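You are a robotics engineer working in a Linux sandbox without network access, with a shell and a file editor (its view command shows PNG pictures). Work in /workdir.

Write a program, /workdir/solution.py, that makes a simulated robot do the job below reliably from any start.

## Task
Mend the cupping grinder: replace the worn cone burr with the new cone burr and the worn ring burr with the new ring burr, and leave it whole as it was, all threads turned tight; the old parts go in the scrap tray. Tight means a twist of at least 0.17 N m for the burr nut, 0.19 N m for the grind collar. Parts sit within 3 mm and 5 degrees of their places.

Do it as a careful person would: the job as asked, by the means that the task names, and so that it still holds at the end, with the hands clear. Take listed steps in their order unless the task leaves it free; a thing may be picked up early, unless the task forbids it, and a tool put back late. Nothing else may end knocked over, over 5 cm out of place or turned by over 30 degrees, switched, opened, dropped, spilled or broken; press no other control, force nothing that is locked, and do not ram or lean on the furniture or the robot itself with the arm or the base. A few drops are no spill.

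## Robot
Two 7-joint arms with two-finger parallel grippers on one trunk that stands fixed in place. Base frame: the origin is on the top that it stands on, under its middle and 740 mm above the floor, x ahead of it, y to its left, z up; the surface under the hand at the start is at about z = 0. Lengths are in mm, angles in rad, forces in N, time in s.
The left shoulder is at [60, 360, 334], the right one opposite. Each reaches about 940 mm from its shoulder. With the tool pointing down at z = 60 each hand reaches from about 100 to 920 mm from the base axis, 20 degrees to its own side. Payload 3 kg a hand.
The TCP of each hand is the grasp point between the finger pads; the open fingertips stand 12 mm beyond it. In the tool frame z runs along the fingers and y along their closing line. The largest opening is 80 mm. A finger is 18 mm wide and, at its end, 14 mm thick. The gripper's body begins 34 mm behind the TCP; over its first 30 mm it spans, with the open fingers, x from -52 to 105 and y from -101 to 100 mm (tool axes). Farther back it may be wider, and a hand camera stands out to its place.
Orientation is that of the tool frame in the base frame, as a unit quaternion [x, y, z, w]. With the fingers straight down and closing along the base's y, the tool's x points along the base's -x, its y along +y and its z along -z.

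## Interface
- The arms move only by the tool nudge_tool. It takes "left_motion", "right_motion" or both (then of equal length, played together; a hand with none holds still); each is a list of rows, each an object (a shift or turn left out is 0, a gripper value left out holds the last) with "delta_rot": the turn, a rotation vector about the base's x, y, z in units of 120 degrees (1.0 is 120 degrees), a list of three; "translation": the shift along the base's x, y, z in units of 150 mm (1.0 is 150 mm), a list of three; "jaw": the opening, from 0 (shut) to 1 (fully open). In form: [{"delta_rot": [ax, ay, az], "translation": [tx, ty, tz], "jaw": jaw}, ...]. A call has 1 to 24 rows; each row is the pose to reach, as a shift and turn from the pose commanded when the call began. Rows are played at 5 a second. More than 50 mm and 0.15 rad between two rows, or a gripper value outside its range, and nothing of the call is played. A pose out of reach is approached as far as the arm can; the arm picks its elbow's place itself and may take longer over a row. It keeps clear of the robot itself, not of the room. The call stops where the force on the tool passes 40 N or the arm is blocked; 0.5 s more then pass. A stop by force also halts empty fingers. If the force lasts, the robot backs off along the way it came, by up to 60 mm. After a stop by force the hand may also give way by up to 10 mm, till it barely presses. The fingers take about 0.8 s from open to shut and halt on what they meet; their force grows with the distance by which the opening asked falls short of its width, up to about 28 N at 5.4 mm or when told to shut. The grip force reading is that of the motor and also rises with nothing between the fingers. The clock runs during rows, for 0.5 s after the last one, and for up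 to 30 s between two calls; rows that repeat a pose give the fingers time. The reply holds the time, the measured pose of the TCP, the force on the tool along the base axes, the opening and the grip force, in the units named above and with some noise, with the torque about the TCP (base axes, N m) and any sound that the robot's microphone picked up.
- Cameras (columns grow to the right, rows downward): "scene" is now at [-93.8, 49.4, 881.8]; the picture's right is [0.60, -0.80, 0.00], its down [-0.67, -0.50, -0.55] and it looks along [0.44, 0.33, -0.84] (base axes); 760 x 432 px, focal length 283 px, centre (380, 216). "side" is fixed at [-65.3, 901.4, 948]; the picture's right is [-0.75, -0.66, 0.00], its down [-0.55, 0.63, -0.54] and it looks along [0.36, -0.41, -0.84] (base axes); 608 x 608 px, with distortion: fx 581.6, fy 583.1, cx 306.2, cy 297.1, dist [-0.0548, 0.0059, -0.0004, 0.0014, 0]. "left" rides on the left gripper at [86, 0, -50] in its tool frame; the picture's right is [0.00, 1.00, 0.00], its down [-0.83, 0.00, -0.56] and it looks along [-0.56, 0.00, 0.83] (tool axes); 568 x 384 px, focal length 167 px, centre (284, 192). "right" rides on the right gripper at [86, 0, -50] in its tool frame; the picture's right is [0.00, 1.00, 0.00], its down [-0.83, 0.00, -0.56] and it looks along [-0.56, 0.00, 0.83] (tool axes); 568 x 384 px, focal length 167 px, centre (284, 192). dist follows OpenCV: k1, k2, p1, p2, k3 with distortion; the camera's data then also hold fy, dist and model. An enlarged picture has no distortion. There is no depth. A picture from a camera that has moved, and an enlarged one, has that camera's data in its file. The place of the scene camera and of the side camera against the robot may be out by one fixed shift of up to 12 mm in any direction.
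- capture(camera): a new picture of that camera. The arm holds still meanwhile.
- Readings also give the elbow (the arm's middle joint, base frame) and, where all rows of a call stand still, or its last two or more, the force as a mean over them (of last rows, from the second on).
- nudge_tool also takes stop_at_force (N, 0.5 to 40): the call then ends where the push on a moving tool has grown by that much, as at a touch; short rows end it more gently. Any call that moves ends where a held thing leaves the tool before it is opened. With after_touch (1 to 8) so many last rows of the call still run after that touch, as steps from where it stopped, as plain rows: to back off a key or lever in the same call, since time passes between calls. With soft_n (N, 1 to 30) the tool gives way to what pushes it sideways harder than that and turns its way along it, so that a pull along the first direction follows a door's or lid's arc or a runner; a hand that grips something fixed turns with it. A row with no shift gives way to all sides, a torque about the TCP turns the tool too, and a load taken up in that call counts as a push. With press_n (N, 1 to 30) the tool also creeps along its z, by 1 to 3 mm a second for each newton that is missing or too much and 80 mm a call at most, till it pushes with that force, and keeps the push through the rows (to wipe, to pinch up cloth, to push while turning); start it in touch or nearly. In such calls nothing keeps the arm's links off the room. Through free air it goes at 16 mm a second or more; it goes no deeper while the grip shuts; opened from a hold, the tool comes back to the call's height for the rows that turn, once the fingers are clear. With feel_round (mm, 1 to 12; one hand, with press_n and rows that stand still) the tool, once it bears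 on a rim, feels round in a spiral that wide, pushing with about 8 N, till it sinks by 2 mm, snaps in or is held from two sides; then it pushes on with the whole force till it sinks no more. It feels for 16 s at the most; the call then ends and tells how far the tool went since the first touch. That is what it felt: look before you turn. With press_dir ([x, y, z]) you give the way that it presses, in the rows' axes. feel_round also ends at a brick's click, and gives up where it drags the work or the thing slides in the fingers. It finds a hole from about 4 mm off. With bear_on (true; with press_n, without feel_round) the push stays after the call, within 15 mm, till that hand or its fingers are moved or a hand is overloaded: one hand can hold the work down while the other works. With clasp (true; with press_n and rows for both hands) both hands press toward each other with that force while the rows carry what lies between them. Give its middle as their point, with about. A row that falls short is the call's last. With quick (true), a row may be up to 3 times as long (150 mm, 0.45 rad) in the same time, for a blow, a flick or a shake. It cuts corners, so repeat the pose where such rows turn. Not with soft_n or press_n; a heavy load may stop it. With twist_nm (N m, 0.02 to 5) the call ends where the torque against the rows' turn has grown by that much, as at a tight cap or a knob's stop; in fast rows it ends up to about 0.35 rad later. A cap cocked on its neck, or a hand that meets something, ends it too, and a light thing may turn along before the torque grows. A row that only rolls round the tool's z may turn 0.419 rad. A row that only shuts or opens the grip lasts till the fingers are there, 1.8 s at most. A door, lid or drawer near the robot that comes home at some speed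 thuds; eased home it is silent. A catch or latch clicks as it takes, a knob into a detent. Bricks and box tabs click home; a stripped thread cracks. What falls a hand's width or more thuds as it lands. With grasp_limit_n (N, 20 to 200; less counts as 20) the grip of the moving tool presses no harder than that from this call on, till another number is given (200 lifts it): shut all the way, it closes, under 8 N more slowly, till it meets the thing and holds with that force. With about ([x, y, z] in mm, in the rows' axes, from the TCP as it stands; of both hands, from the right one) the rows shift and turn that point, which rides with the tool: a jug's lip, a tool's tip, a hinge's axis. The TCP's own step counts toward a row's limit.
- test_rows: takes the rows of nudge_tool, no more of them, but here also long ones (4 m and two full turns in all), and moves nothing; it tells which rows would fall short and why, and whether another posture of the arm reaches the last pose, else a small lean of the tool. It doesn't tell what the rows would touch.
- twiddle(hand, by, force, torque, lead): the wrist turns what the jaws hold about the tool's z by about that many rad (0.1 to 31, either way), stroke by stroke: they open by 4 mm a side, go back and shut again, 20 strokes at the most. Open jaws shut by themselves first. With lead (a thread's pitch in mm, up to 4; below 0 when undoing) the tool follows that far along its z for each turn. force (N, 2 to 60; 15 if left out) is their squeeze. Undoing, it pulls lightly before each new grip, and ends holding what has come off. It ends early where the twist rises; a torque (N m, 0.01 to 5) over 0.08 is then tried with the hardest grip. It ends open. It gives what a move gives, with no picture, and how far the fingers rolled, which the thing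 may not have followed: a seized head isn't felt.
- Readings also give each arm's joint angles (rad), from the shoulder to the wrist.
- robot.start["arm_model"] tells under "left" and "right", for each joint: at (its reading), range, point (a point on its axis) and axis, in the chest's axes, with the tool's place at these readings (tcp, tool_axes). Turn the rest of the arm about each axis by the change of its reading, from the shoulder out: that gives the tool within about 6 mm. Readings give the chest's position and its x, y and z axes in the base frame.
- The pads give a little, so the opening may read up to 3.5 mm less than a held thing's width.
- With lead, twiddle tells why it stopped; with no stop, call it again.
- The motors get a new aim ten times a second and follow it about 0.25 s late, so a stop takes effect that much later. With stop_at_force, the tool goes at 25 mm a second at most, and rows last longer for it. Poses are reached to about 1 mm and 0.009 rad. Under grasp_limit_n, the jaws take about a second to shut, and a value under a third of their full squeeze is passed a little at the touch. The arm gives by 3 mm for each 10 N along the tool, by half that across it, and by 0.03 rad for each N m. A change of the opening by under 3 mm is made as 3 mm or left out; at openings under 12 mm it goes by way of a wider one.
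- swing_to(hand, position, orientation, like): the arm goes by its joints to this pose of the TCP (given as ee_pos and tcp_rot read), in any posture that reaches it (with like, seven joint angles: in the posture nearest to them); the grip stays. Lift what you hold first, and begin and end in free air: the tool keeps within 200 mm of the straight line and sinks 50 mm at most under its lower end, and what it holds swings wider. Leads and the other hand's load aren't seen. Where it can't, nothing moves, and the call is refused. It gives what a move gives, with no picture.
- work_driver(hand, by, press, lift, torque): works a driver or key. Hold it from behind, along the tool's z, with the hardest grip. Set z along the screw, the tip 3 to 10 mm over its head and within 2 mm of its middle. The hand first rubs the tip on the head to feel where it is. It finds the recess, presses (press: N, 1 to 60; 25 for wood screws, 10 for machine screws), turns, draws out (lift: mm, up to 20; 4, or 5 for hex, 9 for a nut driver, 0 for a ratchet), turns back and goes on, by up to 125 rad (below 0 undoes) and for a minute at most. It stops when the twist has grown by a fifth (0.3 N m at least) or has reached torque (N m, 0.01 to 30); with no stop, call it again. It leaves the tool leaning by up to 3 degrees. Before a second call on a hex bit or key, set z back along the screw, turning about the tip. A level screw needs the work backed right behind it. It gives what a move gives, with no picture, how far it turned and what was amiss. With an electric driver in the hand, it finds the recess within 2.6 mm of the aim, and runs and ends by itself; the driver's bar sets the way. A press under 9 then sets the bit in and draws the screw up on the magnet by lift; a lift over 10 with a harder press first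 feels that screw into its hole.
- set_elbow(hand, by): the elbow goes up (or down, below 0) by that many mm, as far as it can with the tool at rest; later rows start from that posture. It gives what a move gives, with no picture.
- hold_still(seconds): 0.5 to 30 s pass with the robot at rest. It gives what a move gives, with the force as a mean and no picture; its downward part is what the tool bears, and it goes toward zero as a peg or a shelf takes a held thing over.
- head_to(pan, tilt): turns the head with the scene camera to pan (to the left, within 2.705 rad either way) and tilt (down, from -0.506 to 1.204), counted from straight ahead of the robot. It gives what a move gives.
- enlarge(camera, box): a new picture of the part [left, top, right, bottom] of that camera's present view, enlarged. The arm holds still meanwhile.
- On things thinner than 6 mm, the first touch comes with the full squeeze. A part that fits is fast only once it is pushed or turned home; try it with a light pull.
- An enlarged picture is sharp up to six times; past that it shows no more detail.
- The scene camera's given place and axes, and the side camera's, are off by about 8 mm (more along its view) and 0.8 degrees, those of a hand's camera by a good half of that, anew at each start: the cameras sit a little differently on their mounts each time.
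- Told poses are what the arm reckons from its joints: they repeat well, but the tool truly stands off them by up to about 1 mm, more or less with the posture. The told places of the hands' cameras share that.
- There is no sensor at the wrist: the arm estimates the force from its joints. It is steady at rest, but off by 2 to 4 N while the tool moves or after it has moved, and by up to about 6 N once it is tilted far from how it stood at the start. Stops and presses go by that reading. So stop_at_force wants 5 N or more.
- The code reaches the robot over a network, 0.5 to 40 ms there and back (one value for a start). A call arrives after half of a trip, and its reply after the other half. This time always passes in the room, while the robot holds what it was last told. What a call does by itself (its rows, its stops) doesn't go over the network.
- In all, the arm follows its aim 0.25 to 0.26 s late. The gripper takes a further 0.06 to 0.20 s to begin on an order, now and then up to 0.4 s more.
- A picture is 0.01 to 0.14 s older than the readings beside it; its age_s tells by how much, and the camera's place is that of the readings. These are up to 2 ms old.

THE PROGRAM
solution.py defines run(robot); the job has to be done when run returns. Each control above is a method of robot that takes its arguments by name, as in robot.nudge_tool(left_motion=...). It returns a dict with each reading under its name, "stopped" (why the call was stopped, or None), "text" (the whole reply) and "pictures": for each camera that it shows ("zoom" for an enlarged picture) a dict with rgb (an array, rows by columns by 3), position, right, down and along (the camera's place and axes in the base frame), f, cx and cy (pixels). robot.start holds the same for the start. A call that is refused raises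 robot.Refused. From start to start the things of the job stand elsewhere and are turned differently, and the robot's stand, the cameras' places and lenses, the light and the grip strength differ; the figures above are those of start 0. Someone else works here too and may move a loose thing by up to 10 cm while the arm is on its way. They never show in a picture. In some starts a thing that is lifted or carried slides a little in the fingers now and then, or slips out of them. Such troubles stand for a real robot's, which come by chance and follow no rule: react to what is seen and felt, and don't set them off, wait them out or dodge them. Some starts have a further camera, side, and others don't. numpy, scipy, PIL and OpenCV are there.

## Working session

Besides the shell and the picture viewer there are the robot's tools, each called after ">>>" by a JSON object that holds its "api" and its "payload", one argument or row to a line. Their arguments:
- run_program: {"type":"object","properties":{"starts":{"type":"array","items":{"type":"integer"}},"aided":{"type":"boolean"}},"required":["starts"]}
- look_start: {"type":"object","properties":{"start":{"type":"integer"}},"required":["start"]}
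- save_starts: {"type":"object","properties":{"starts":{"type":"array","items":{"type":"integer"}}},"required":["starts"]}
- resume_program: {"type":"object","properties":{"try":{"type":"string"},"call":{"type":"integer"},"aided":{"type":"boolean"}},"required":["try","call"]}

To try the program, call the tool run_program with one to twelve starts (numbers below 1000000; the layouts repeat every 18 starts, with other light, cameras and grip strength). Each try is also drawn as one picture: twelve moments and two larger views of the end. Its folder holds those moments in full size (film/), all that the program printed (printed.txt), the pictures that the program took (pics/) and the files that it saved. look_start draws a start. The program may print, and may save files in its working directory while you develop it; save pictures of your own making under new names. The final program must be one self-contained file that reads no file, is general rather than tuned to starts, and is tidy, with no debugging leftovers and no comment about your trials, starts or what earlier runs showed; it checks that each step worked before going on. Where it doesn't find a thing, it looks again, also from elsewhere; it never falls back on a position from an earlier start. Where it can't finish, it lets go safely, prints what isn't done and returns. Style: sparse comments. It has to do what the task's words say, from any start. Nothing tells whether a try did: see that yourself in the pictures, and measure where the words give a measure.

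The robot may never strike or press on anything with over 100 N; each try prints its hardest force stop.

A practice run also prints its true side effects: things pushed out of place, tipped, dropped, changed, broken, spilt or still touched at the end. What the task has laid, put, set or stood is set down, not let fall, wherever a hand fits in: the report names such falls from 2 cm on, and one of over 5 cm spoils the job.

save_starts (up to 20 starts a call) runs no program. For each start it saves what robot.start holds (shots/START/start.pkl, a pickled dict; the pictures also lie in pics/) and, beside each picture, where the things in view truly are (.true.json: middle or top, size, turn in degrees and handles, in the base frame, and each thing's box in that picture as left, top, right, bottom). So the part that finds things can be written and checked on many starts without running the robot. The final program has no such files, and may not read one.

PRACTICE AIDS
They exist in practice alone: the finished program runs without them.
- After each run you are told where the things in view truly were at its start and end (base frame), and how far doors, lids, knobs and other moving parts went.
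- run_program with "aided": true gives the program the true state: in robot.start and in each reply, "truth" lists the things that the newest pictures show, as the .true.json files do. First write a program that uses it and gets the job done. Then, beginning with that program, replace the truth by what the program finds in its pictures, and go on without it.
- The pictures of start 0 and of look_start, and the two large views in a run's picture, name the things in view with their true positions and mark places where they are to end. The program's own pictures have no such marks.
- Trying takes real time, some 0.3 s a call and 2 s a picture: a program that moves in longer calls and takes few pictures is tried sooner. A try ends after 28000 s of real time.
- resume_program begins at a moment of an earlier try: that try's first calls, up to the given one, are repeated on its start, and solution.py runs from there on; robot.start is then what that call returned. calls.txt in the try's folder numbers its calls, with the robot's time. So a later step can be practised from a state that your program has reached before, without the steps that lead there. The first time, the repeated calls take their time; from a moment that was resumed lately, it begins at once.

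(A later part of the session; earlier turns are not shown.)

```bash
cd /workdir; cat src/g_job.py | head -290
```

```text
# ---------------------------------------------------------------- holds

YAWS = np.arange(24) * TURN / 24
LEANS = (0, 0.3, -0.3, 0.5, -0.5, 0.65, -0.65, 0.8, -0.8, 1.0, -1.0, 1.2, 1.4)


def gape(width):
    return max(width + 14, 30)


def grasps(part, pose):
    """Ways to take the part, as (position, frame, cost); one that is to be used is best taken along its axis."""
    if pose.askew:
        yaws = YAWS + np.arctan2(pose.axis[1], pose.axis[0])
        stances = [*product(yaws[::12], (*LEANS, pose.tilt, -pose.tilt))]
        if pose.axis[2] < 0.3 and not part.wall:
            stances += product(np.delete(yaws, [0, 12]), LEANS[:5])
    else:
        stances = product(YAWS, (0,) if pose.on_grinder else LEANS)
    options = []
    for yaw, lean in stances:
        rot = tool_down(yaw, lean)
        point, _, wall = part.hold(pose, rot)
        position = point - max(part.grip + 3 - part.height, 0) * rot[:, 2] - wall * rot[:, 1] + 4 * abs(lean) * UP
        position[2] = max(position[2], part.under(pose)[2] + 1.5 + 12 * np.cos(lean) + 9 * abs(np.sin(lean)))
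        bent = abs(lean) if part.worn else angle_between(-rot[:, 2], pose.axis)
        # To right it the tool has to lean the other way, and it can lean less toward its camera.
        unrighted = 0 if part.worn else max(bent - (0.8 if rot[:, 0] @ pose.axis > 0 else 0.5), 0)
        over_lugs = part.lugs * max(abs(pose.lug @ rot[:, 1]) - 0.55, 0) * (not pose.askew)
        slant = abs(rot[:, 1] @ pose.axis)
        over_ends = 0 if slant < 0.2 else 2 - slant
        if abs(lean) < 1.5:
            options.append((position, rot, 3 * (bent > 0.1) + 8 * bent + 12 * (unrighted + over_lugs + over_ends)))
    return options


def upright_at(part, held, goal, rot):
    """The tool's pose, near rot, that has the held part upright at goal."""
    rot = swivel(rot @ held.axis, UP) @ rot
    if part.lugs:
        rot = spin(UP, wrap(angle_about(UP, rot @ held.lug, goal.lug), np.pi)) @ rot
    return goal.foot - rot @ held.foot, rot


def placings(part, held, goal):
    """Ways to put the held part at goal; on the table it may be left to tip into one of its rests."""
    if goal.on_grinder:
        return [(*upright_at(part, held, goal, tool_down(yaw)), 0) for yaw in YAWS if angle_between(held.axis, -UP) < 0.15]
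    options = []
    for lean in (np.clip(np.arctan2(held.axis[0], -held.axis[2]), -1.0, 1.4), *LEANS):
        tilt = held.moved(tool_down(0.0, lean), 0).tilt
        short, rest = min((abs(tilt - rest), rest) for rest in part.rests)
        for yaw in YAWS if short < 0.5 * np.arctan2(2 * part.sole, part.height) else ():
            rot = tool_down(yaw, lean)
            # What has to be left lying is best righted with its top toward the robot.
            unready = 0 if part.worn else 12 * rest + 3 * np.sin(rest) * (1 + rot @ held.axis @ unit(goal.foot))
            options.append((goal.foot - part.under(held.moved(rot, 0)), rot, 12 * short + unready + abs(lean)))
    least = min(map(itemgetter(2), options), default=0)
    return [(position, rot, cost - least) for position, rot, cost in options]


def agree(part, pose, other):
    return (norm(pose.foot - other.foot) < 3 and angle_between(pose.axis, other.axis) < 0.09
            and (not part.lugs or pose.tilt > 0.3 or abs(pose.lug @ other.lug) > np.cos(0.14)))


# ---------------------------------------------------------------- the job

class Job:
    def __init__(self, robot):
        self.room = Room(robot)
        self.steps = ([(self.scrap if part.worn else self.remove, part) for part in TAKE_OFF]
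                      + [(self.install, part) for part in PUT_ON])

    # ---- finding things

    def find_grinder(self):
        """The grinder's axis, roughly, and the head camera's view of the table."""
        room = self.room
        for pan, tilt in (room.readings["head pan, tilt"], (0.0, 1.0), (0.7, 1.0), (-0.7, 1.0)):
            room.call("head_to", pan=pan, tilt=tilt)
            wide = View(room.call("capture", camera="scene")["pictures"]["scene"])
            middle = wide.eye + wide.axes[:, 2] * (LID.seat - wide.eye[2]) / wide.axes[2, 2]
            for aside in (0, 300, -300):
                spot = at_height(middle + aside * wide.axes[:, 0] + 60 * unit(at_height(wide.axes[:, 2], 0)), LID.seat)
                view, places = View(room.enlarge("scene", wide, spot, 240)), grid(spot, 300, 100)
                pose = find_part(view, LID, [Pose(place) for place in places[view.shows(places)]], 55, 0.55)
                if pose:
                    return at_height(pose.foot, 0), wide
        raise Trouble("the grinder was not found")

    def calibrate(self, arm, part):
        """Learn how the hand's camera sits, from views of one part from all sides."""
        pose, sightings = self.room.poses[part], []
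        for turn, (rise, yaw) in product((0, 1), ((130, 0), (55, 0), (55, 2.1), (130, 2.1), (130, -2.1), (55, -2.1))):
            spot, half = pose.foot + part.face * pose.axis, 50 if len(sightings) < 3 else 20
            try:
                arm.hover(part.hold(pose)[0] + rise * UP, yaw + turn)
            except OutOfReach:
                continue
            view = arm.look(spot, part.size + half)
            seen = find_part(view, part, [pose.shifted(z * UP) for z in range(-16, 17, 4)], half, 0.4)
            if seen is None:
                continue
            sightings.append((view, seen.foot + part.face * seen.axis))
            mount, place, misses = solve_mount(sightings, spot[2])
            if norm(misses).max() > 1.5:
                del sightings[norm(misses).argmax()]
                continue
            arm.mount, pose = mount, pose.shifted(place - spot)
            if len(sightings) == 6:
                break
        if len(sightings) < 4:
            arm.mount = None
            raise Trouble(f"the {part.name} does not show well enough")
        arm.lens.remount(arm.mount)
        self.room.poses[part] = pose
        if part is LID and pose.on_grinder:
            arm.axis = self.room.axis = at_height(pose.foot, 0)

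    def inspect(self, arm, part, pose):
        """The part's pose as the hand's camera sees it near pose, or None."""
        view = arm.look(part.middle(pose), part.size + 18)
        rests = [] if pose.on_grinder else part.resting(part.under(pose), part.rests)
        seen = find_part(view, part, [pose, *rests], 18, 0.4 if pose.on_grinder else part.plain)
        if seen and part.lugs and seen.tilt < 0.3:
            seen = find_lugs(view, seen, pose.lug)
        return seen and self.room.settled(part, part.facing(seen, pose.axis))

    def confirm(self, part, pose):
        """The part's pose if it also shows there from another side, or None."""
        seen = self.room.oversee(part.under(pose)[None]) and self.inspect(self.room.active, part, pose)
        return seen if seen and norm(part.middle(seen) - part.middle(pose)) < 14 else None

    def pick_out(self, view, part, cells, tilts):
        """The part's pose if it is on one of the cells; what looks like it is checked enlarged."""
        rough = is_rough(view, cells, 22)
        poses = [pose for cell, shows in zip(cells, rough) for pose in part.resting(cell, tilts if shows else (0,))]
        for _ in range(3):
            found = find_part(view, part, poses, 18, 0.3)
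            seen = found and self.inspect(self.room.active, part, part.facing(found, 2 * UP - unit(found.foot)))
            if seen or not found:
                return seen
            poses = [pose for pose in poses if norm(part.middle(pose) - part.middle(found)) > 35]
        return None

    def search(self, parts, centre, upright=False):
        """Look over the table, from ever new places, till the parts and the tray are known."""
        room = self.room
        for part in parts:
            room.poses.pop(part, None)
        for radius, leaning in ((470, ()), (470, ()), (750, (0.35, 0.7))):
            for view, cells in room.sweep(centre, radius):
                room.tray = room.tray or find_tray(view, cells.mean(0), 330)
                found = {part: self.pick_out(view, part, cells, (0,) if upright and not leaning else part.rests + leaning)
                         for part in parts if part not in room.poses}
                for part, pose in found.items():
                    pose = pose and self.confirm(part, pose)
                    if pose:
                        room.poses[part] = pose
                if room.tray and all(part in room.poses for part in parts):
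                    return
        raise Trouble("not found: " + (", ".join(part.name for part in parts if part not in room.poses) or "scrap tray"))

    def search_grinder(self, part, need):
        """Tells whether the part is seen on the grinder, in its seat or cocked."""
        room, arm = self.room, self.room.active
        room.poses.pop(part, None)
        heights = np.arange(part.seat - 6, part.entry + 4, 5)
        poses = [pose for z in heights for pose in part.resting(at_height(room.axis, z), (0, 0.25, 0.5, 0.8, 1.2, 1.57))]
        earlier = []
        for yaw in (0, 1.6, 3.1, -1.6):
            with suppress(OutOfReach):
                arm.hover(at_height(room.axis, part.entry + part.grip + 50), yaw)
                seen = find_part(arm.look(at_height(room.axis, part.entry), part.size + 35), part, poses, 24, need)
                if seen and seen.on_grinder:
                    if any(norm(part.middle(seen) - part.middle(pose)) < 8 for pose in earlier):
                        room.poses[part] = seen
                        return True
                    earlier.append(seen)
        return False

    def find_again(self, part, last):
        if last[2] < 100 or norm((last - self.room.axis)[:2]) > 70 or not self.search_grinder(part, 0.45):
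            try:
                self.search([part], last)
            except Trouble:
                if not self.search_grinder(part, 0.35):
                    raise

    def locate(self, arm, part, pose):
        """See where the part is that should be at pose; tells whether it showed from where the hand was."""
        self.room.poses[part] = pose
        first = seen = self.inspect(arm, part, pose)
        if seen is None:
            arm.failed.append((arm.position + HOVER * arm.rot[:, 2], arm.rot))
            with suppress(OutOfReach):
                others = [each for each in grasps(part, pose) if each[1][:, 0] @ arm.rot[:, 0] < 0.6]
                arm.travel(others, HOVER + 20, None, pose.on_grinder, part)
                seen = self.inspect(arm, part, pose)
        if seen:
            self.room.poses[part] = seen
        else:
            self.find_again(part, pose.foot)
        return first is not None

    def tray_stays(self, arm):
        """Tells whether the tray is where it was; if not, finds it and what was in it again."""
        room, before = self.room, self.room.tray
        inside = [part for part, pose in room.poses.items() if room.in_tray(part.under(pose))]
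        room.tray = find_tray(arm.look(before.foot, 200), before.foot, 220)
        if room.tray is None:
            self.search([], before.foot)
        stays = norm(room.tray.foot - before.foot) < 8 and abs(room.tray.lug @ before.lug) > np.cos(0.1)
        if inside and not stays:
            self.search(inside, room.tray.foot)
        return stays

    def survey(self):
        room = self.room
        for arm in room.arms:
            arm.park()
        rough_axis, overview = self.find_grinder()
        room.axis = rough_axis
        room.poses = {part: room.seat(part) for part in TAKE_OFF}
        for arm in sorted(room.arms, key=lambda each: -self.effort(each, LID, room.seat(LID))):
            with suppress(Trouble):
                self.calibrate(arm, LID)
            room.poses = {part: room.seat(part) for part in TAKE_OFF}
        if all(arm.axis is None for arm in room.arms):
            raise Trouble("the grinder cannot be seen from near")
        with suppress(OutOfReach):
            room.active.hover(at_height(room.axis, 385), 0)
        room.leaflet = find_leaflet(room.active.look(room.axis, np.inf), room.axis)
        room.note_clutter(overview.moved(np.eye(3), room.axis - rough_axis))
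        self.search([NEW_CONE, NEW_RING], room.axis, upright=True)

    # ---- taking

    def effort(self, arm, part, pose, options=None):
        """How awkward the best of the options, or of the grasps, is for the arm; infinite if it has none."""
        options = grasps(part, pose) if options is None else options
        ranked = arm.postures(options, self.room.obstacles(arm, pose.on_grinder, part), part.width + 8, HOVER, 1)
        return ranked[0][0] if ranked else np.inf

    def serves(self, arm, part, goal, held=None):
        """The arm's effort to put the part at goal, held as given or else straight."""
        held = held or Pose(np.array([0, part.wall, part.grip]), -UP)
        return np.inf if goal.on_grinder and arm.axis is None else self.effort(arm, part, goal, placings(part, held, goal))

    def sight(self, part, goal):
        """Bring a hand over the part till it shows where it was last seen. Gives arm, position and frame."""
        room = self.room

        def cost(arm):
            onward = min(self.serves(arm, part, goal), 12) if goal else 0
            return self.effort(arm, part, room.poses[part]) + onward + (arm is not room.active)

        for _ in range(8):
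            arm = min(room.arms, key=cost)
            if arm.mount is None:
                self.calibrate(arm, part)
            pose = room.poses[part]
            position, rot, _ = arm.travel(grasps(part, pose), HOVER, gape(part.hold(pose)[1]), pose.on_grinder, part)
            if self.locate(arm, part, pose) and agree(part, pose, room.poses[part]):
                return arm, position + room.poses[part].foot - pose.foot, rot
        raise Trouble(f"the {part.name} cannot be seen well")

    def grasp(self, part, goal):
        """Shut a hand on the part. Gives the arm."""
        for _ in range(4):
            arm, position, rot = self.sight(part, goal)
            pose = self.room.poses[part]
            width = part.hold(pose, rot)[1]
            arm.stay(opening=gape(width))
            if self.room.on_thread(part, pose):
                arm.roll(-arm.roll_left(-1))
                rot = tool_down(yaw_of(arm.rot))
            with suppress(OutOfReach):
                arm.reach(position - 22 * rot[:, 2], rot)
                arm.feel(position, 4)
                if norm(arm.position - position) < 2.5:
                    arm.stay(opening=0)
                    if arm.grips(width) or pose.askew and arm.opening > width / 2:
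                        return arm
                    arm.stay(opening=gape(width))
            arm.failed.append((position, rot))
            arm.move(position - HOVER * rot[:, 2] - arm.target[0])
        raise Trouble(f"the {part.name} cannot be gripped")
```

```bash
cd /workdir; cat src/g_job.py | tail -n +291
```

```text
    def take(self, part, goal):
        """Grip the part, undo it if it is screwed on, and lift it clear. Gives the arm."""
        room = self.room
        arm = self.grasp(part, goal)
        pose = room.poses[part]
        if part is WORN_RING and room.slots is None:
            room.slots = pose.lug
        point, _, wall = part.hold(pose, arm.rot)
        held = pose.moved(arm.rot.T, -arm.rot.T @ arm.position)
        held.foot[1] += wall - (point - arm.position) @ arm.rot[:, 1]
        if room.on_thread(part, pose):
            self.unscrew(arm, part, pose.foot)
        arm.part, arm.held, arm.width = part, held, arm.opening
        del room.poses[part]
        arm.move((part.entry + 25 - arm.carried.foot[2] if pose.on_grinder else HOVER) * UP, step=12)
        self.check_hold(arm)
        return arm

    def unscrew(self, arm, part, foot):
        """Turn the gripped part, stroke by stroke, till it follows a light pull."""
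        while foot[2] < part.seat + (part.turns + 5) * part.pitch:
            angle = arm.roll_left(1)
            arm.roll(angle, part.pitch)
            foot = foot + part.pitch * angle / TURN * UP
            if not arm.move(4 * UP, step=2, settle=2) and arm.position[2] > arm.target[0][2] - 1.5:
                return
            arm.move((foot[2] + part.grip - arm.target[0][2]) * UP)
            self.regrip(arm, part, foot, -arm.roll_left(-1))
        raise Trouble(f"the {part.name} does not come off")

    @staticmethod
    def regrip(arm, part, foot, angle):
        """Let go, wind the wrist by that angle, and grip the part again round its middle."""
        if arm.opening < part.width + 7:
            arm.stay(opening=gape(part.width))
        if angle:
            arm.roll(angle)
        arm.reach(foot + part.grip * UP, tool_down(yaw_of(arm.rot)))
        arm.stay(opening=0)
        if not arm.grips(part.width):
            raise Trouble(f"the {part.name} is not between the fingers")

    @staticmethod
    def check_hold(arm):
        """See that the part is still held, and how it sits in the fingers."""
        part, pose = arm.part, arm.carried
        if not arm.grips(arm.width):
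            raise Trouble(f"the {part.name} has slipped")
        pose = find_held(arm.look(part.middle(pose), part.size + 10), part, pose) or pose
        held = pose.moved(arm.rot.T, -arm.rot.T @ arm.position)
        arm.held = held.shifted((part.middle(arm.held) - part.middle(held)) * [0, 1, 0])

    # ---- putting

    def bring(self, arm, goal, rise):
        """Carry the held part to rise over goal, and anew if it has swung in the fingers on the way."""
        for _ in range(3):
            before = arm.held
            arm.travel(placings(arm.part, before, goal), rise, arm.width + 7, goal.on_grinder)
            self.check_hold(arm)
            if angle_between(before.axis, arm.held.axis) < 0.08:
                return

    def set_down(self, arm, place):
        """Lower the part that was brought over place and let go; tells whether it came to bear at that height."""
        part, rot = arm.part, arm.target[1]
        position = place - part.under(arm.held.moved(rot, 0))
        bears = False
        with suppress(OutOfReach):
            arm.reach(position + 25 * UP, rot)
            arm.feel(position + 4 * UP, 4)
            bears = arm.position[2] < position[2] + 6 and arm.feel(position - 8 * UP) and arm.position[2] < position[2] + 4.5
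        if bears:
            pose = arm.carried
            arm.let_go()
            self.locate(arm, part, pose)
        else:
            arm.failed.append((position, rot))
            arm.move(position + HOVER * UP - arm.target[0])
        return bears

    def lay_aside(self, arm, takers, shunned=()):
        """Set the held part down where the takers can get it."""
        for tries in range(16):
            spot = Pose(self.room.free_spot(arm.part, takers, shunned))
            with suppress(OutOfReach):
                if (all(self.serves(each, arm.part, spot) < 2.5 + tries / 2 for each in takers)
                        and self.serves(arm, arm.part, spot, arm.held) < 12 + 2 * tries):
                    self.bring(arm, spot, HOVER)
                    if self.set_down(arm, spot.foot):
                        return
            shunned = (*shunned, spot.foot)
        raise Trouble(f"there is no room for the {arm.part.name}")

    def insert(self, arm, seat):
        """Lower the held part onto the grinder till it bears in its seat or on its thread."""
        part = arm.part
        entry, leeway = part.entry - part.seat, part.turns * part.pitch + (2.3 if part.pitch else 3.5)
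        self.bring(arm, seat, entry + 25)
        if part.pitch:
            arm.roll(arm.roll_left(1))
        for turn in (0, 0.1, -0.1, 0.2, -0.2):
            position, rot = upright_at(part, arm.held, Pose(seat.foot, UP, spin(UP, turn) @ seat.lug), arm.target[1])
            arm.reach(position + (entry + 5) * UP, rot)
            arm.feel(position - 3 * UP)
            if arm.position[2] > position[2] + leeway:
                arm.stay(press_n=8, feel_round=3)
            if part.twofaced and arm.position[2] < position[2] + 3.5:
                arm.held = part.facing(arm.held, -arm.held.axis)
                raise Trouble(f"the {part.name} slides over its thread, so it is upside down")
            if arm.position[2] < position[2] + leeway:
                return
            arm.move((position[2] + entry + 20 - arm.target[0][2]) * UP, step=12)
            self.check_hold(arm)
        raise Trouble(f"the {part.name} does not go on")

    def screw_on(self, arm, part, foot):
        """Run the part down its thread to just short of its seat at foot, then tighten it."""
        ahead = (part.turns - 0.3) * TURN
        while ahead > 0.1:
            angle = min(ahead, arm.roll_left(-1))
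            arm.roll(-angle, part.pitch, about=foot)
            ahead -= angle
            self.regrip(arm, part, foot + part.pitch * (ahead / TURN + 0.5) * UP, arm.roll_left(1))
        if not (self.tighten_nut if part is NUT else self.tighten_collar)(arm, foot):
            raise Trouble(f"the {part.name} does not get tight")

    def tighten_nut(self, arm, foot):
        """Turn on till, three times running, the nut is so fast that its corners force the turning fingers apart."""
        proofs = 0
        for _ in range(11):
            openings = [arm.opening]
            for _ in range(8):
                arm.roll(-0.13)
                openings.append(arm.opening)
            proofs = proofs + 1 if min(np.ptp(openings[:5]), np.ptp(openings[4:])) > 0.25 else 0
            if proofs == 3:
                return True
            arm.roll(-2.5, NUT.pitch, 0.3)
            self.regrip(arm, NUT, foot, arm.roll_left(1))
        return False

    def tighten_collar(self, arm, foot):
        """Turn on till, twice running, the collar bears a lasting twist, told by what goes of it when the fingers open."""
        proofs = twist = 0
        for _ in range(55):
            stopped = arm.roll(-0.15 if twist > 0.15 else -0.5, COLLAR.pitch, 0.1)
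            loaded = arm.twist
            arm.stay(opening=gape(COLLAR.width))
            twist = np.inf if stopped else loaded - arm.twist
            proofs = proofs + 1 if twist > 0.26 else 0
            if proofs == 2:
                return True
            self.regrip(arm, COLLAR, foot, arm.roll_left(1) if arm.roll_left(-1) < 0.5 else 0)
        return False

    # ---- the steps

    def fetch(self, part, goal):
        """Get the part into a hand that can put it at goal, setting it down on the way if need be."""
        shunned = []
        for _ in range(6):
            arm = self.take(part, goal)
            if self.serves(arm, part, goal, arm.held) < np.inf:
                return arm
            if arm.held.axis[2] > -0.4:
                shunned.append(arm.position)
            self.lay_aside(arm, [arm] if self.serves(arm, part, goal) < np.inf else self.room.arms, shunned)
        raise Trouble(f"no hand gets a good hold of the {part.name}")

    def remove(self, part):
        if self.room.poses[part].on_grinder:
            arm = self.take(part, None)
            self.lay_aside(arm, [arm])

    def tray_spot(self, part, arms):
        """The free place in the tray that one of the arms reaches best."""
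        tray, free = self.room.tray, np.maximum(TRAY_SIZE / 2 - part.radius - 18, 0)
        spots = [tray.foot + tray.frame @ [*(free * way), TRAY_FLOOR] for way in product((1, -1), (0, 1, -1))]

        def cost(spot):
            crowded = max(part.size + 8 - distances(spot + 10 * UP, self.room.things()), 0)
            return 3 * crowded + min(20, *(self.serves(arm, part, Pose(spot)) for arm in arms))

        return Pose(min(spots, key=cost))

    def scrap(self, part):
        room = self.room
        if not room.in_tray(part.under(room.poses[part])):
            arm = self.fetch(part, self.tray_spot(part, room.arms))
            for _ in range(5):
                spot = self.tray_spot(part, [arm])
                self.bring(arm, spot, HOVER)
                over = arm.position
                if not self.tray_stays(arm):
                    continue
                if norm(arm.position - over) > 2:
                    self.bring(arm, spot, HOVER)
                if self.set_down(arm, spot.foot):
                    self.tray_stays(room.active)
                    break
        if part not in room.poses or not room.in_tray(part.under(room.poses[part])):
            raise Trouble(f"the {part.name} is not in the scrap tray")

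    def install(self, part):
        room = self.room
        arm = self.fetch(part, room.seat(part))
        seat = room.seat(part).shifted(arm.axis - room.axis)
        self.insert(arm, seat)
        if part.pitch:
            arm.part, room.poses[part] = None, seat
            self.screw_on(arm, part, seat.foot)
        arm.let_go()
        self.locate(arm, part, seat)
        if not agree(part, room.poses[part], seat):
            raise Trouble(f"the {part.name} is not in its place")

    def free_hands(self):
        """Set down what is still held, or else open the hand and draw it back."""
        arm = next((each for each in self.room.arms if each.part), self.room.active)
        if arm and arm.part and arm.grips(arm.width):
            arm.move(HOVER * UP, step=12)
            self.lay_aside(arm, [arm])
        elif arm:
            arm.let_go()

    def recover(self, part):
        room = self.room
        last = next((arm.carried for arm in room.arms if arm.part), room.poses.get(part, room.seat(part))).foot
        held = any(arm.part and arm.grips(arm.width) for arm in room.arms)
        self.free_hands()
        if not held:
            self.find_again(part, last)

    def persist(self, step, part):
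        for _ in range(6):
            with suppress(Trouble):
                return step(part)
            self.recover(part)
        return step(part)

    def work(self):
        self.survey()
        while self.steps:
            self.persist(*self.steps[0])
            del self.steps[0]


def run(robot):
    job = Job(robot)
    try:
        job.work()
    except Exception as error:
        print(f"Stopped because {error}. Not done:", ", ".join(f"{step.__name__} the {part.name}" for step, part in job.steps))
        with suppress(Trouble):
            job.free_hands()
    for arm in sorted(job.room.arms, key=lambda each: each is not job.room.active):
        with suppress(Trouble):
            if arm.part:
                arm.feel(at_height(arm.position, 0), 15)
                arm.let_go()
            arm.park()
```

```bash
cd /workdir; ls runs/031_start103 runs/031_start103/film; ls runs/031_start103/pics | head -20; sed -n 262,275p runs/031_start103/calls.txt | cut -c1-400; cat runs/031_start103/printed.txt | head -50
```

```text
runs/031_start103:
calls.txt
film
film.png
log.txt
pics
printed.txt
rec.pkl
solution.py
states.pkl

runs/031_start103/film:
00_0s.png
01_33s.png
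02_59s.png
03_99s.png
04_141s.png
05_211s.png
06_262s.png
07_365s.png
08_506s.png
09_661s.png
10_734s.png
11_826s.png
000_left.json
000_left.png
000_right.json
000_right.png
000_scene.json
000_scene.png
000_side.json
000_side.png
009_scene.json
009_scene.png
010_zoom.json
010_zoom.png
014_zoom.json
014_zoom.png
016_zoom.json
016_zoom.png
019_zoom.json
019_zoom.png
021_zoom.json
021_zoom.png
262 418.8 s enlarge
263 421.9 s swing_to
264 424.0 s swing_to
265 425.9 s swing_to
266 427.9 s swing_to
267 429.0 s swing_to
268 432.3 s swing_to
269 433.9 s swing_to
270 436.3 s nudge_tool
271 437.6 s nudge_tool
272 441.4 s swing_to
273 441.4 s enlarge
274 445.1 s enlarge
275 446.9 s swing_to
FINISHED 536 calls, real 1294 #269 stopped (left hand): the force on the tool passed its limit at 40 N (the readings are from; #269 the left arm met something; #269 recover new cone burr
```

View /workdir/runs/031_start103/film.png

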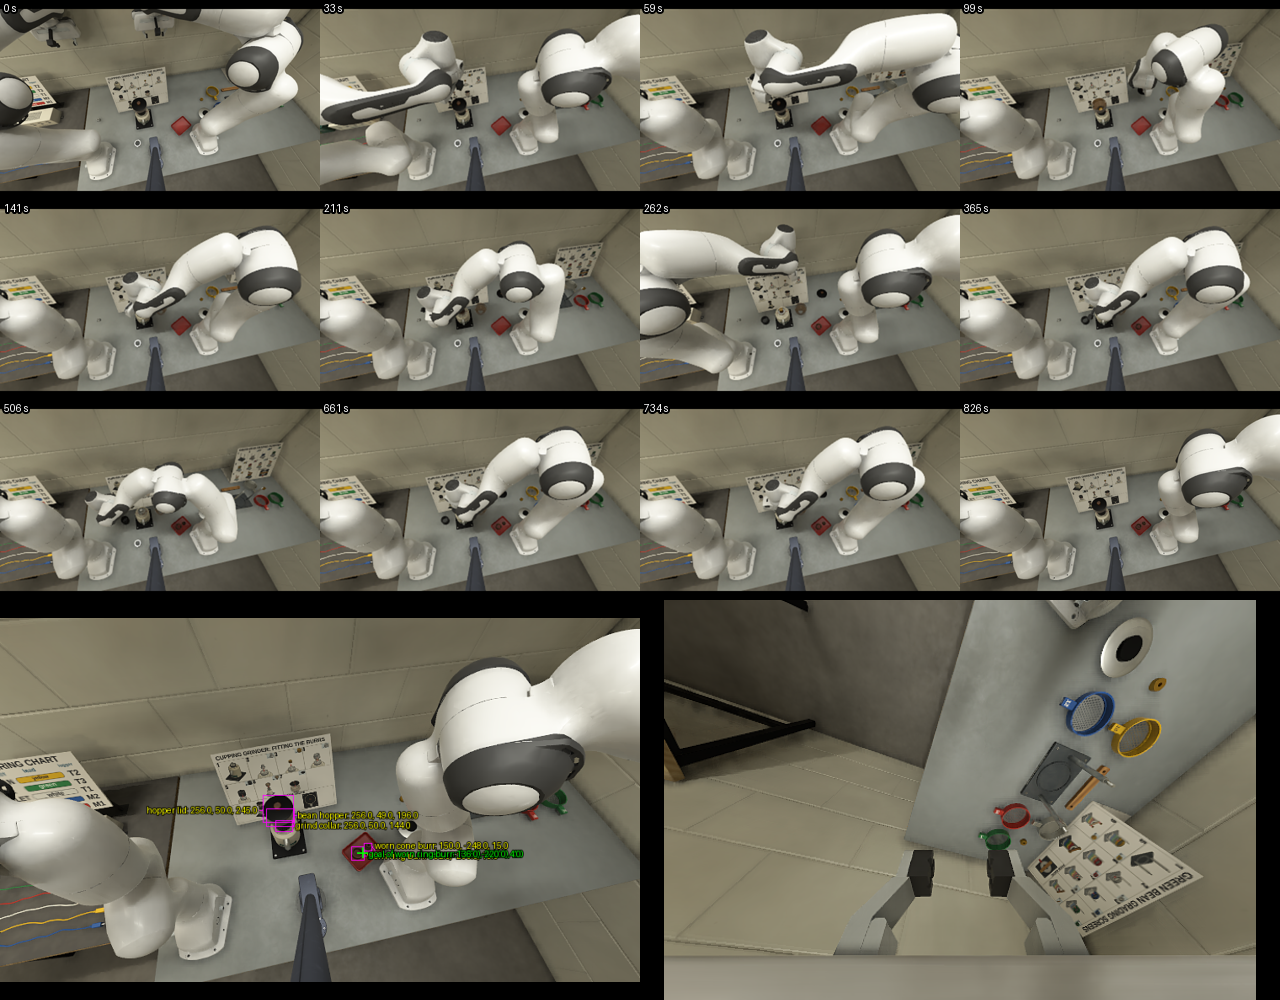

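View /workdir/runs/031_start103/pics/000_scene.png

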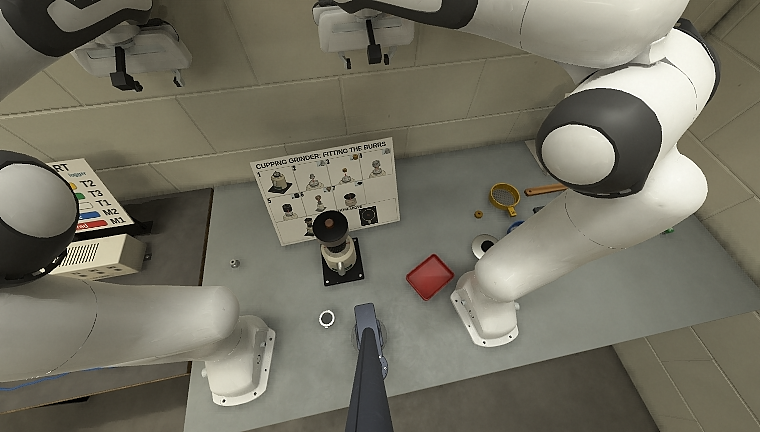

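```bash
cd /workdir; grep -n "#26[0-9]\|#27[0-5]" runs/031_start103/log.txt | cut -c1-700 | head -60; cat dev/aid.py
```

```text
306:  #260 t=418 r n4 d=[-0.1 14.7 47.8] rz=0.00 p=[150.0 -228.1 79.8] yaw=-1.57 tilt=0.30 F=[-1.1 -0.3 -1.2] Tz=-0.14 o=26.1 g=0 m=0.12  
309:install ['new cone burr'] #262 real=648 cpu=58
310:take ['new cone burr', ''] #262 real=648 cpu=58
311:  #263 t=422 r swing e=[0.1 -0.7 -0.2] dq=0.16 q=[0.34 -0.01 0.12 2.65 2.01 0.02 -0.08] p=[459.2 -248.6 154.4] yaw=-1.52 tilt=0.52 F=[-1.5 1.2 -1.3] Tz=-0.23 o=26.1 g=0 m=0.39  
312:  #264 t=424 r swing e=[-0.2 -0.1 -0.2] dq=0.03 q=[-0.52 -0.27 0.16 2.51 1.35 0.48 -0.34] p=[553.0 -528.9 342.0] yaw=-1.04 tilt=0.86 F=[-1.0 0.9 -0.8] Tz=-0.12 o=26.1 g=0 m=0.53  
313:  #265 t=426 r swing e=[-1.0 0.1 -0.2] dq=0.01 q=[-1.25 -0.54 0.07 2.38 0.67 0.96 -0.56] p=[304.8 -757.5 477.7] yaw=-0.81 tilt=0.66 F=[-1.3 -1.1 -0.9] Tz=0.10 o=26.1 g=0 m=0.65  
314:  #266 t=428 r swing e=[-0.4 0.3 -0.0] dq=0.08 q=[-1.92 -0.80 -0.04 2.25 -0.04 1.44 -0.76] p=[-81.3 -667.7 562.9] yaw=-1.21 tilt=0.25 F=[1.2 -0.9 0.2] Tz=-0.02 o=26.1 g=0 m=0.79  
315:  #267 t=429 r swing e=[0.2 -0.1 -0.3] dq=0.07 q=[-1.93 -0.55 -0.06 2.25 -0.03 1.44 -0.77] p=[-99.9 -710.1 471.7] yaw=-1.20 tilt=0.00 F=[0.4 -0.1 -0.5] Tz=0.03 o=26.1 g=0 m=0.78  
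316:  #268 t=432 l swing e=[-0.6 0.2 -0.3] dq=0.15 q=[-0.96 -0.01 -0.18 2.31 -1.35 0.56 -0.61] p=[271.7 901.8 301.0] yaw=-0.78 tilt=0.86 F=[0.4 -0.3 0.1] Tz=0.05 o=52.6 g=0 m=0.73  
317:  #269 t=434 l swing e=[-18.1 89.3 41.3] dq=0.18 q=[-0.50 0.07 -0.33 2.44 -1.85 0.25 -0.53] p=[433.2 722.9 194.8] yaw=-1.59 tilt=0.74 F=[-3.7 2.3 3.6] Tz=0.20 o=52.6 g=0 m=0.59 STOP stopped (left hand): the force on the tool passed its limit at 40 N (the readings are from after the stop); the commande 
319:recover ['new cone burr'] #269 real=666 cpu=59
320:  #270 t=436 l n2 d=[0.0 0.0 0.0] rz=0.00 jaw=62 p=[433.4 723.1 194.5] yaw=-1.59 tilt=0.74 F=[0.4 -0.7 0.6] Tz=0.15 o=61.6 g=0 m=0.59  
321:  #271 t=438 l n4 d=[-11.9 -31.6 36.9] rz=0.00 p=[421.6 691.1 231.3] yaw=-1.59 tilt=0.74 F=[1.1 0.7 1.2] Tz=-0.11 o=61.6 g=0 m=0.46  
322:search ['', '[305.5 397.5 0.0]'] #271 real=669 cpu=59
323:  #272 t=441 l swing e=[-0.3 -0.5 -0.1] dq=0.03 q=[-0.28 -0.50 -0.07 2.50 -0.04 1.14 -2.77] p=[427.7 499.9 359.9] yaw=-2.45 tilt=0.00 F=[-0.8 3.0 1.6] Tz=-0.09 o=61.6 g=0 m=0.54  
326:confirm ['new cone burr', ''] #274 real=680 cpu=64
327:  #275 t=447 l swing e=[0.5 0.0 0.2] dq=0.02 q=[-0.18 -0.45 -0.01 2.46 -0.01 1.13 -3.07] p=[459.9 435.2 360.2] yaw=-2.89 tilt=0.00 F=[-2.0 3.6 -0.8] Tz=-0.06 o=61.6 g=0 m=0.57  
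import pickle, time, traceback, builtins
np.set_printoptions(precision=2, suppress=True, linewidth=200)
LOG = open('log.txt', 'w', buffering=1)
def print(*a): builtins.print(*a, file=LOG)
D = dict(n=0, truth=[], rec=[], known={}, t0=time.time(), notes=[], fmax=0)
PARTS = {p.name: p for p in TAKE_OFF + PUT_ON}
def f1(v): return '[' + ' '.join('%.1f' % x for x in v) + ']'
def f2(v): return '[' + ' '.join('%.2f' % x for x in v) + ']'
_T = Trouble.__init__
def tinit(self, *a):
    _T(self, *a)
    if type(self) is Trouble: print('  TROUBLE', *a); D['notes'].append(f"#{D['n']} {a[0]}")
Trouble.__init__ = tinit
_call = Room.call
def call(self, control, **a):
    D['n'] += 1; D['room'] = self
    try: r = _call(self, control, **a)
    except Trouble as e:
        D['n'] -= 1
        if control == 'swing_to':
            arm = [x for x in self.arms if x.name == a['hand']][0]
            print(f"  #{D['n']} REFUSED {arm.name[0]} {f1(arm.position)}->{f1(a['position'])} q={f2(arm.joints)}->{f2(a['like'])} {arm.part and arm.part.name}")
        else: print(f"  #{D['n']} REFUSED {e}")
        raise
    if 'pictures' in r and r['pictures']:
        D['truth'] = r.get('truth') or []; D['k'] = D.get('k', 0) + 1
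        for t in D['truth']: D['known'][t['name']] = t
    if control in ('nudge_tool', 'swing_to'):
        h = a.get('hand') or ('left' if 'left_motion' in a else 'right'); arm = [x for x in self.arms if x.name == h][0]
        extra = [l for l in r['text'].split('\n') if l and not l.startswith(('left_', 'right_', 'chest', 'head pan', 'time', 'left joints', 'right joints', 'stopped', 'stops so far'))]
        if control == 'swing_to': what = 'swing e=' + f1(arm.position - a['position']) + ' dq=%.2f' % abs(arm.joints - a['like']).max() + ' q=' + f2(arm.joints)
        else:
            rows = a[h + '_motion']; x = rows[-1]
            what = f"n{len(rows)} d={f1(np.array(x['translation'])*150)} rz={x['delta_rot'][2]*TURN/3:.2f}" + (f" jaw={x['jaw']*80:.0f}" if 'jaw' in x else '') + ''.join(f' {k[:5]}={v}' for k, v in a.items() if 'motion' not in k)
        s = r['stopped'] or ''
        print(f"  #{D['n']} t={r['time']:.0f} {h[0]} {what} p={f1(arm.position)} yaw={yaw_of(arm.rot):.2f} tilt={angle_between(arm.rot[:,2],-UP):.2f} F={f1(arm.read('contact_force'))} Tz={arm.twist:.2f} o={arm.opening} g={arm.read('grip_force'):.0f} m={arm.chain.margin(arm.joints):.2f}",
              ('TOUCH' if 'as was asked' in s else 'STOP ' + s[:120]) if s else '', ' | '.join(extra)[:200])
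        if s and 'as was asked' not in s and 'left the tool' not in s: D['notes'].append(f"#{D['n']} {s[:90]}")
    return r
Room.call = call
_init = View.__init__
def init(self, picture, mount=None, hand=None, ground=None):
    _init(self, picture, mount, hand, ground); self.n, self.k, self.truth, self.mount = D['n'], D.get('k'), D['truth'], mount
    self.cam = D['room'].active.name if hand is not None else 'scene'
View.__init__ = init
def tr(view, name): return next((t for t in view.truth if t['name'] == name), None)
def rec(kind, view, **k): D['rec'].append(dict(kind=kind, n=view.n, pic=view.k, cam=view.cam, hand=view.hand, mount=view.mount, ground=view.ground, truth=view.truth, known=dict(D['known']), **k))
def pd(p): return p and (p.foot.copy(), p.axis.copy(), p.lug.copy())
def say(t): return 'unlisted' if t is None else f"{f1(t['centre'])} yaw={t['yaw']:.0f} tilt={t['tilt']}"
_match = match
def match(*a):
    r = _match(*a); D['s'] = r[1]; return r
_part = find_part
def find_part(view, part, poses, half, need):
    D['s'] = 0; r = _part(view, part, poses, half, need); t = tr(view, part.name)
    rec('part', view, part=part.name, poses=[pd(p) for p in poses] if len(poses) < 140 else None, places=np.unique(np.round([part.under(p) for p in poses], 2), axis=0), half=half, need=need, got=pd(r), s=D['s'])
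    if r or t or len(poses) < 100: print(f"  V{view.n} {part.name} n={len(poses)} half={half} s={D['s']:.2f}/{need} got={f1(part.middle(r)) + ' tilt=%.0f' % np.degrees(r.tilt) if r else None} truth={say(t)} err={f1(part.middle(r) - t['centre']) if r and t else ''}")
    return r
_lugs = find_lugs
def find_lugs(view, pose, guess):
    r = _lugs(view, pose, guess); t = min((t for t in view.truth if 'ring burr' in t['name']), key=lambda t: norm(t['centre'] - pose.foot), default=None); rec('lugs', view, part=t and t['name'], pose=pd(pose))
    print(f"  V{view.n} lugs {np.degrees(np.arctan2(r.lug[1], r.lug[0])) % 180:.0f} truth={t and t['yaw'] % 180}")
    return r
_held = find_held
def find_held(view, part, pose):
    r = _held(view, part, pose); t = tr(view, part.name); rec('held', view, part=part.name, pose=pd(pose), got=pd(r)); R = view.hand[1]; mid = part.middle
    print(f"  V{view.n} held {part.name} s={D['s']:.2f}", r and f"moved={f1((mid(r) - mid(pose)) @ R)} tilt={np.degrees(r.tilt):.1f} (was {np.degrees(pose.tilt):.1f})", t and f"err={f1((mid(r or pose) - t['centre']) @ R)} {say(t)} lug={np.degrees(np.arctan2(pose.lug[1], pose.lug[0])):.0f}")
    return r
_tray = find_tray
def find_tray(view, near, half):
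    r = _tray(view, near, half); t = tr(view, 'scrap tray'); rec('tray', view, near=near, half=half)
    if r or t: print(f"  V{view.n} tray", r and (f1(r.foot), round(np.degrees(np.arctan2(r.lug[1], r.lug[0]))) % 180), t and (t.get('top') or t['centre'], t['yaw'] % 180))
    return r
_leaf = find_leaflet
def find_leaflet(view, axis):
    r = _leaf(view, axis); t = D['known'].get('grinder leaflet'); rec('leaflet', view, axis=axis)
    print(f"  V{view.n} leaflet", r and (f1(r[0] + 96.5 * r[1]), round(np.degrees(np.arctan2(r[1][1], r[1][0]))) - 90), say(t))
    return r
_mount = solve_mount
def solve_mount(sightings, height):
    r = _mount(sightings, height)
    if len(sightings) > 3: print(f"  MOUNT {f2(r[0] * [1, 1, 1, 100, 100, 100])} at={f2(r[1])} miss={f1(norm(r[2]))}")
    return r
def traced(name):
    f = getattr(Job, name)
    def g(self, *a, **k):
        print(f"{name} {[getattr(x, 'name', None) or (f1(x) if isinstance(x, np.ndarray) else '') for x in a]} #{D['n']} real={time.time() - D['t0']:.0f} cpu={time.process_time():.0f}")
        try: return f(self, *a, **k)
        except OutOfReach as e: print('  OUT', name, e); raise
    g.__name__ = name; setattr(Job, name, g)
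for _n in ('calibrate', 'search', 'search_grinder', 'take', 'set_down', 'lay_aside', 'insert', 'screw_on', 'tighten_nut', 'tighten_collar', 'confirm', 'unscrew', 'remove', 'scrap', 'install', 'recover'): traced(_n)
_recover = Job.recover
def recover(self, part): D['notes'].append(f"#{D['n']} recover {part.name}"); return _recover(self, part)
Job.recover = recover
_persist = Job.persist
def persist(self, step, part):
    r = self.room; k = len(D.setdefault('states', []))
    D['states'].append(dict(n=D['n'], left=len(self.steps), start={a: b for a, b in r.robot.start.items()} if not k else None, known=dict(D['known']),
        arms=[(a.mount, a.axis, a.target) for a in r.arms], active=r.active.name, room=(r.axis, r.leaflet, pd(r.tray), r.slots, r.clutter.data), poses={p.name: pd(x) for p, x in r.poses.items()}))
    return _persist(self, step, part)
Job.persist = persist
def restore(robot, run_, n):
    S = pickle.load(open(f'/workdir/runs/{run_}/states.pkl', 'rb')); s = S[[s['n'] for s in S].index(n)]
    class First: start = S[0]['start']
    job = Job(First); r = job.room; r.robot = robot; D['room'] = r; D['n'] = s['n']; D['known'] = s['known']; r.call('hold_still', seconds=0.5)
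    for a, (a.mount, a.axis, a.target) in zip(r.arms, s['arms']):
        if a.mount is not None: a.lens.remount(a.mount)
        if a.name == s['active']: r.active = a
    r.axis, r.leaflet, t, r.slots, c = s['room']; r.tray = Pose(*t); r.clutter = KDTree(c); r.poses = {PARTS[n]: Pose(*x) for n, x in s['poses'].items()}
    job.steps = job.steps[-s['left']:]
    return job
_work = Job.work
def work(self):
    try: _work(self); builtins.print('FINISHED', end=' ')
    except Exception as e:
        print('TRACE', ' > '.join(f'{x.name}:{x.lineno}' for x in traceback.extract_tb(e.__traceback__))); builtins.print('FAILED', repr(e), end=' '); raise
Job.work = work
main = run
def run(robot):
    try: main(robot)
    finally:
        builtins.print(D['n'], 'calls, real', round(time.time() - D['t0']), '; '.join(D['notes'])[:700])
        pickle.dump(D['rec'], open('rec.pkl', 'wb')); pickle.dump(D.get('states'), open('states.pkl', 'wb'))
```

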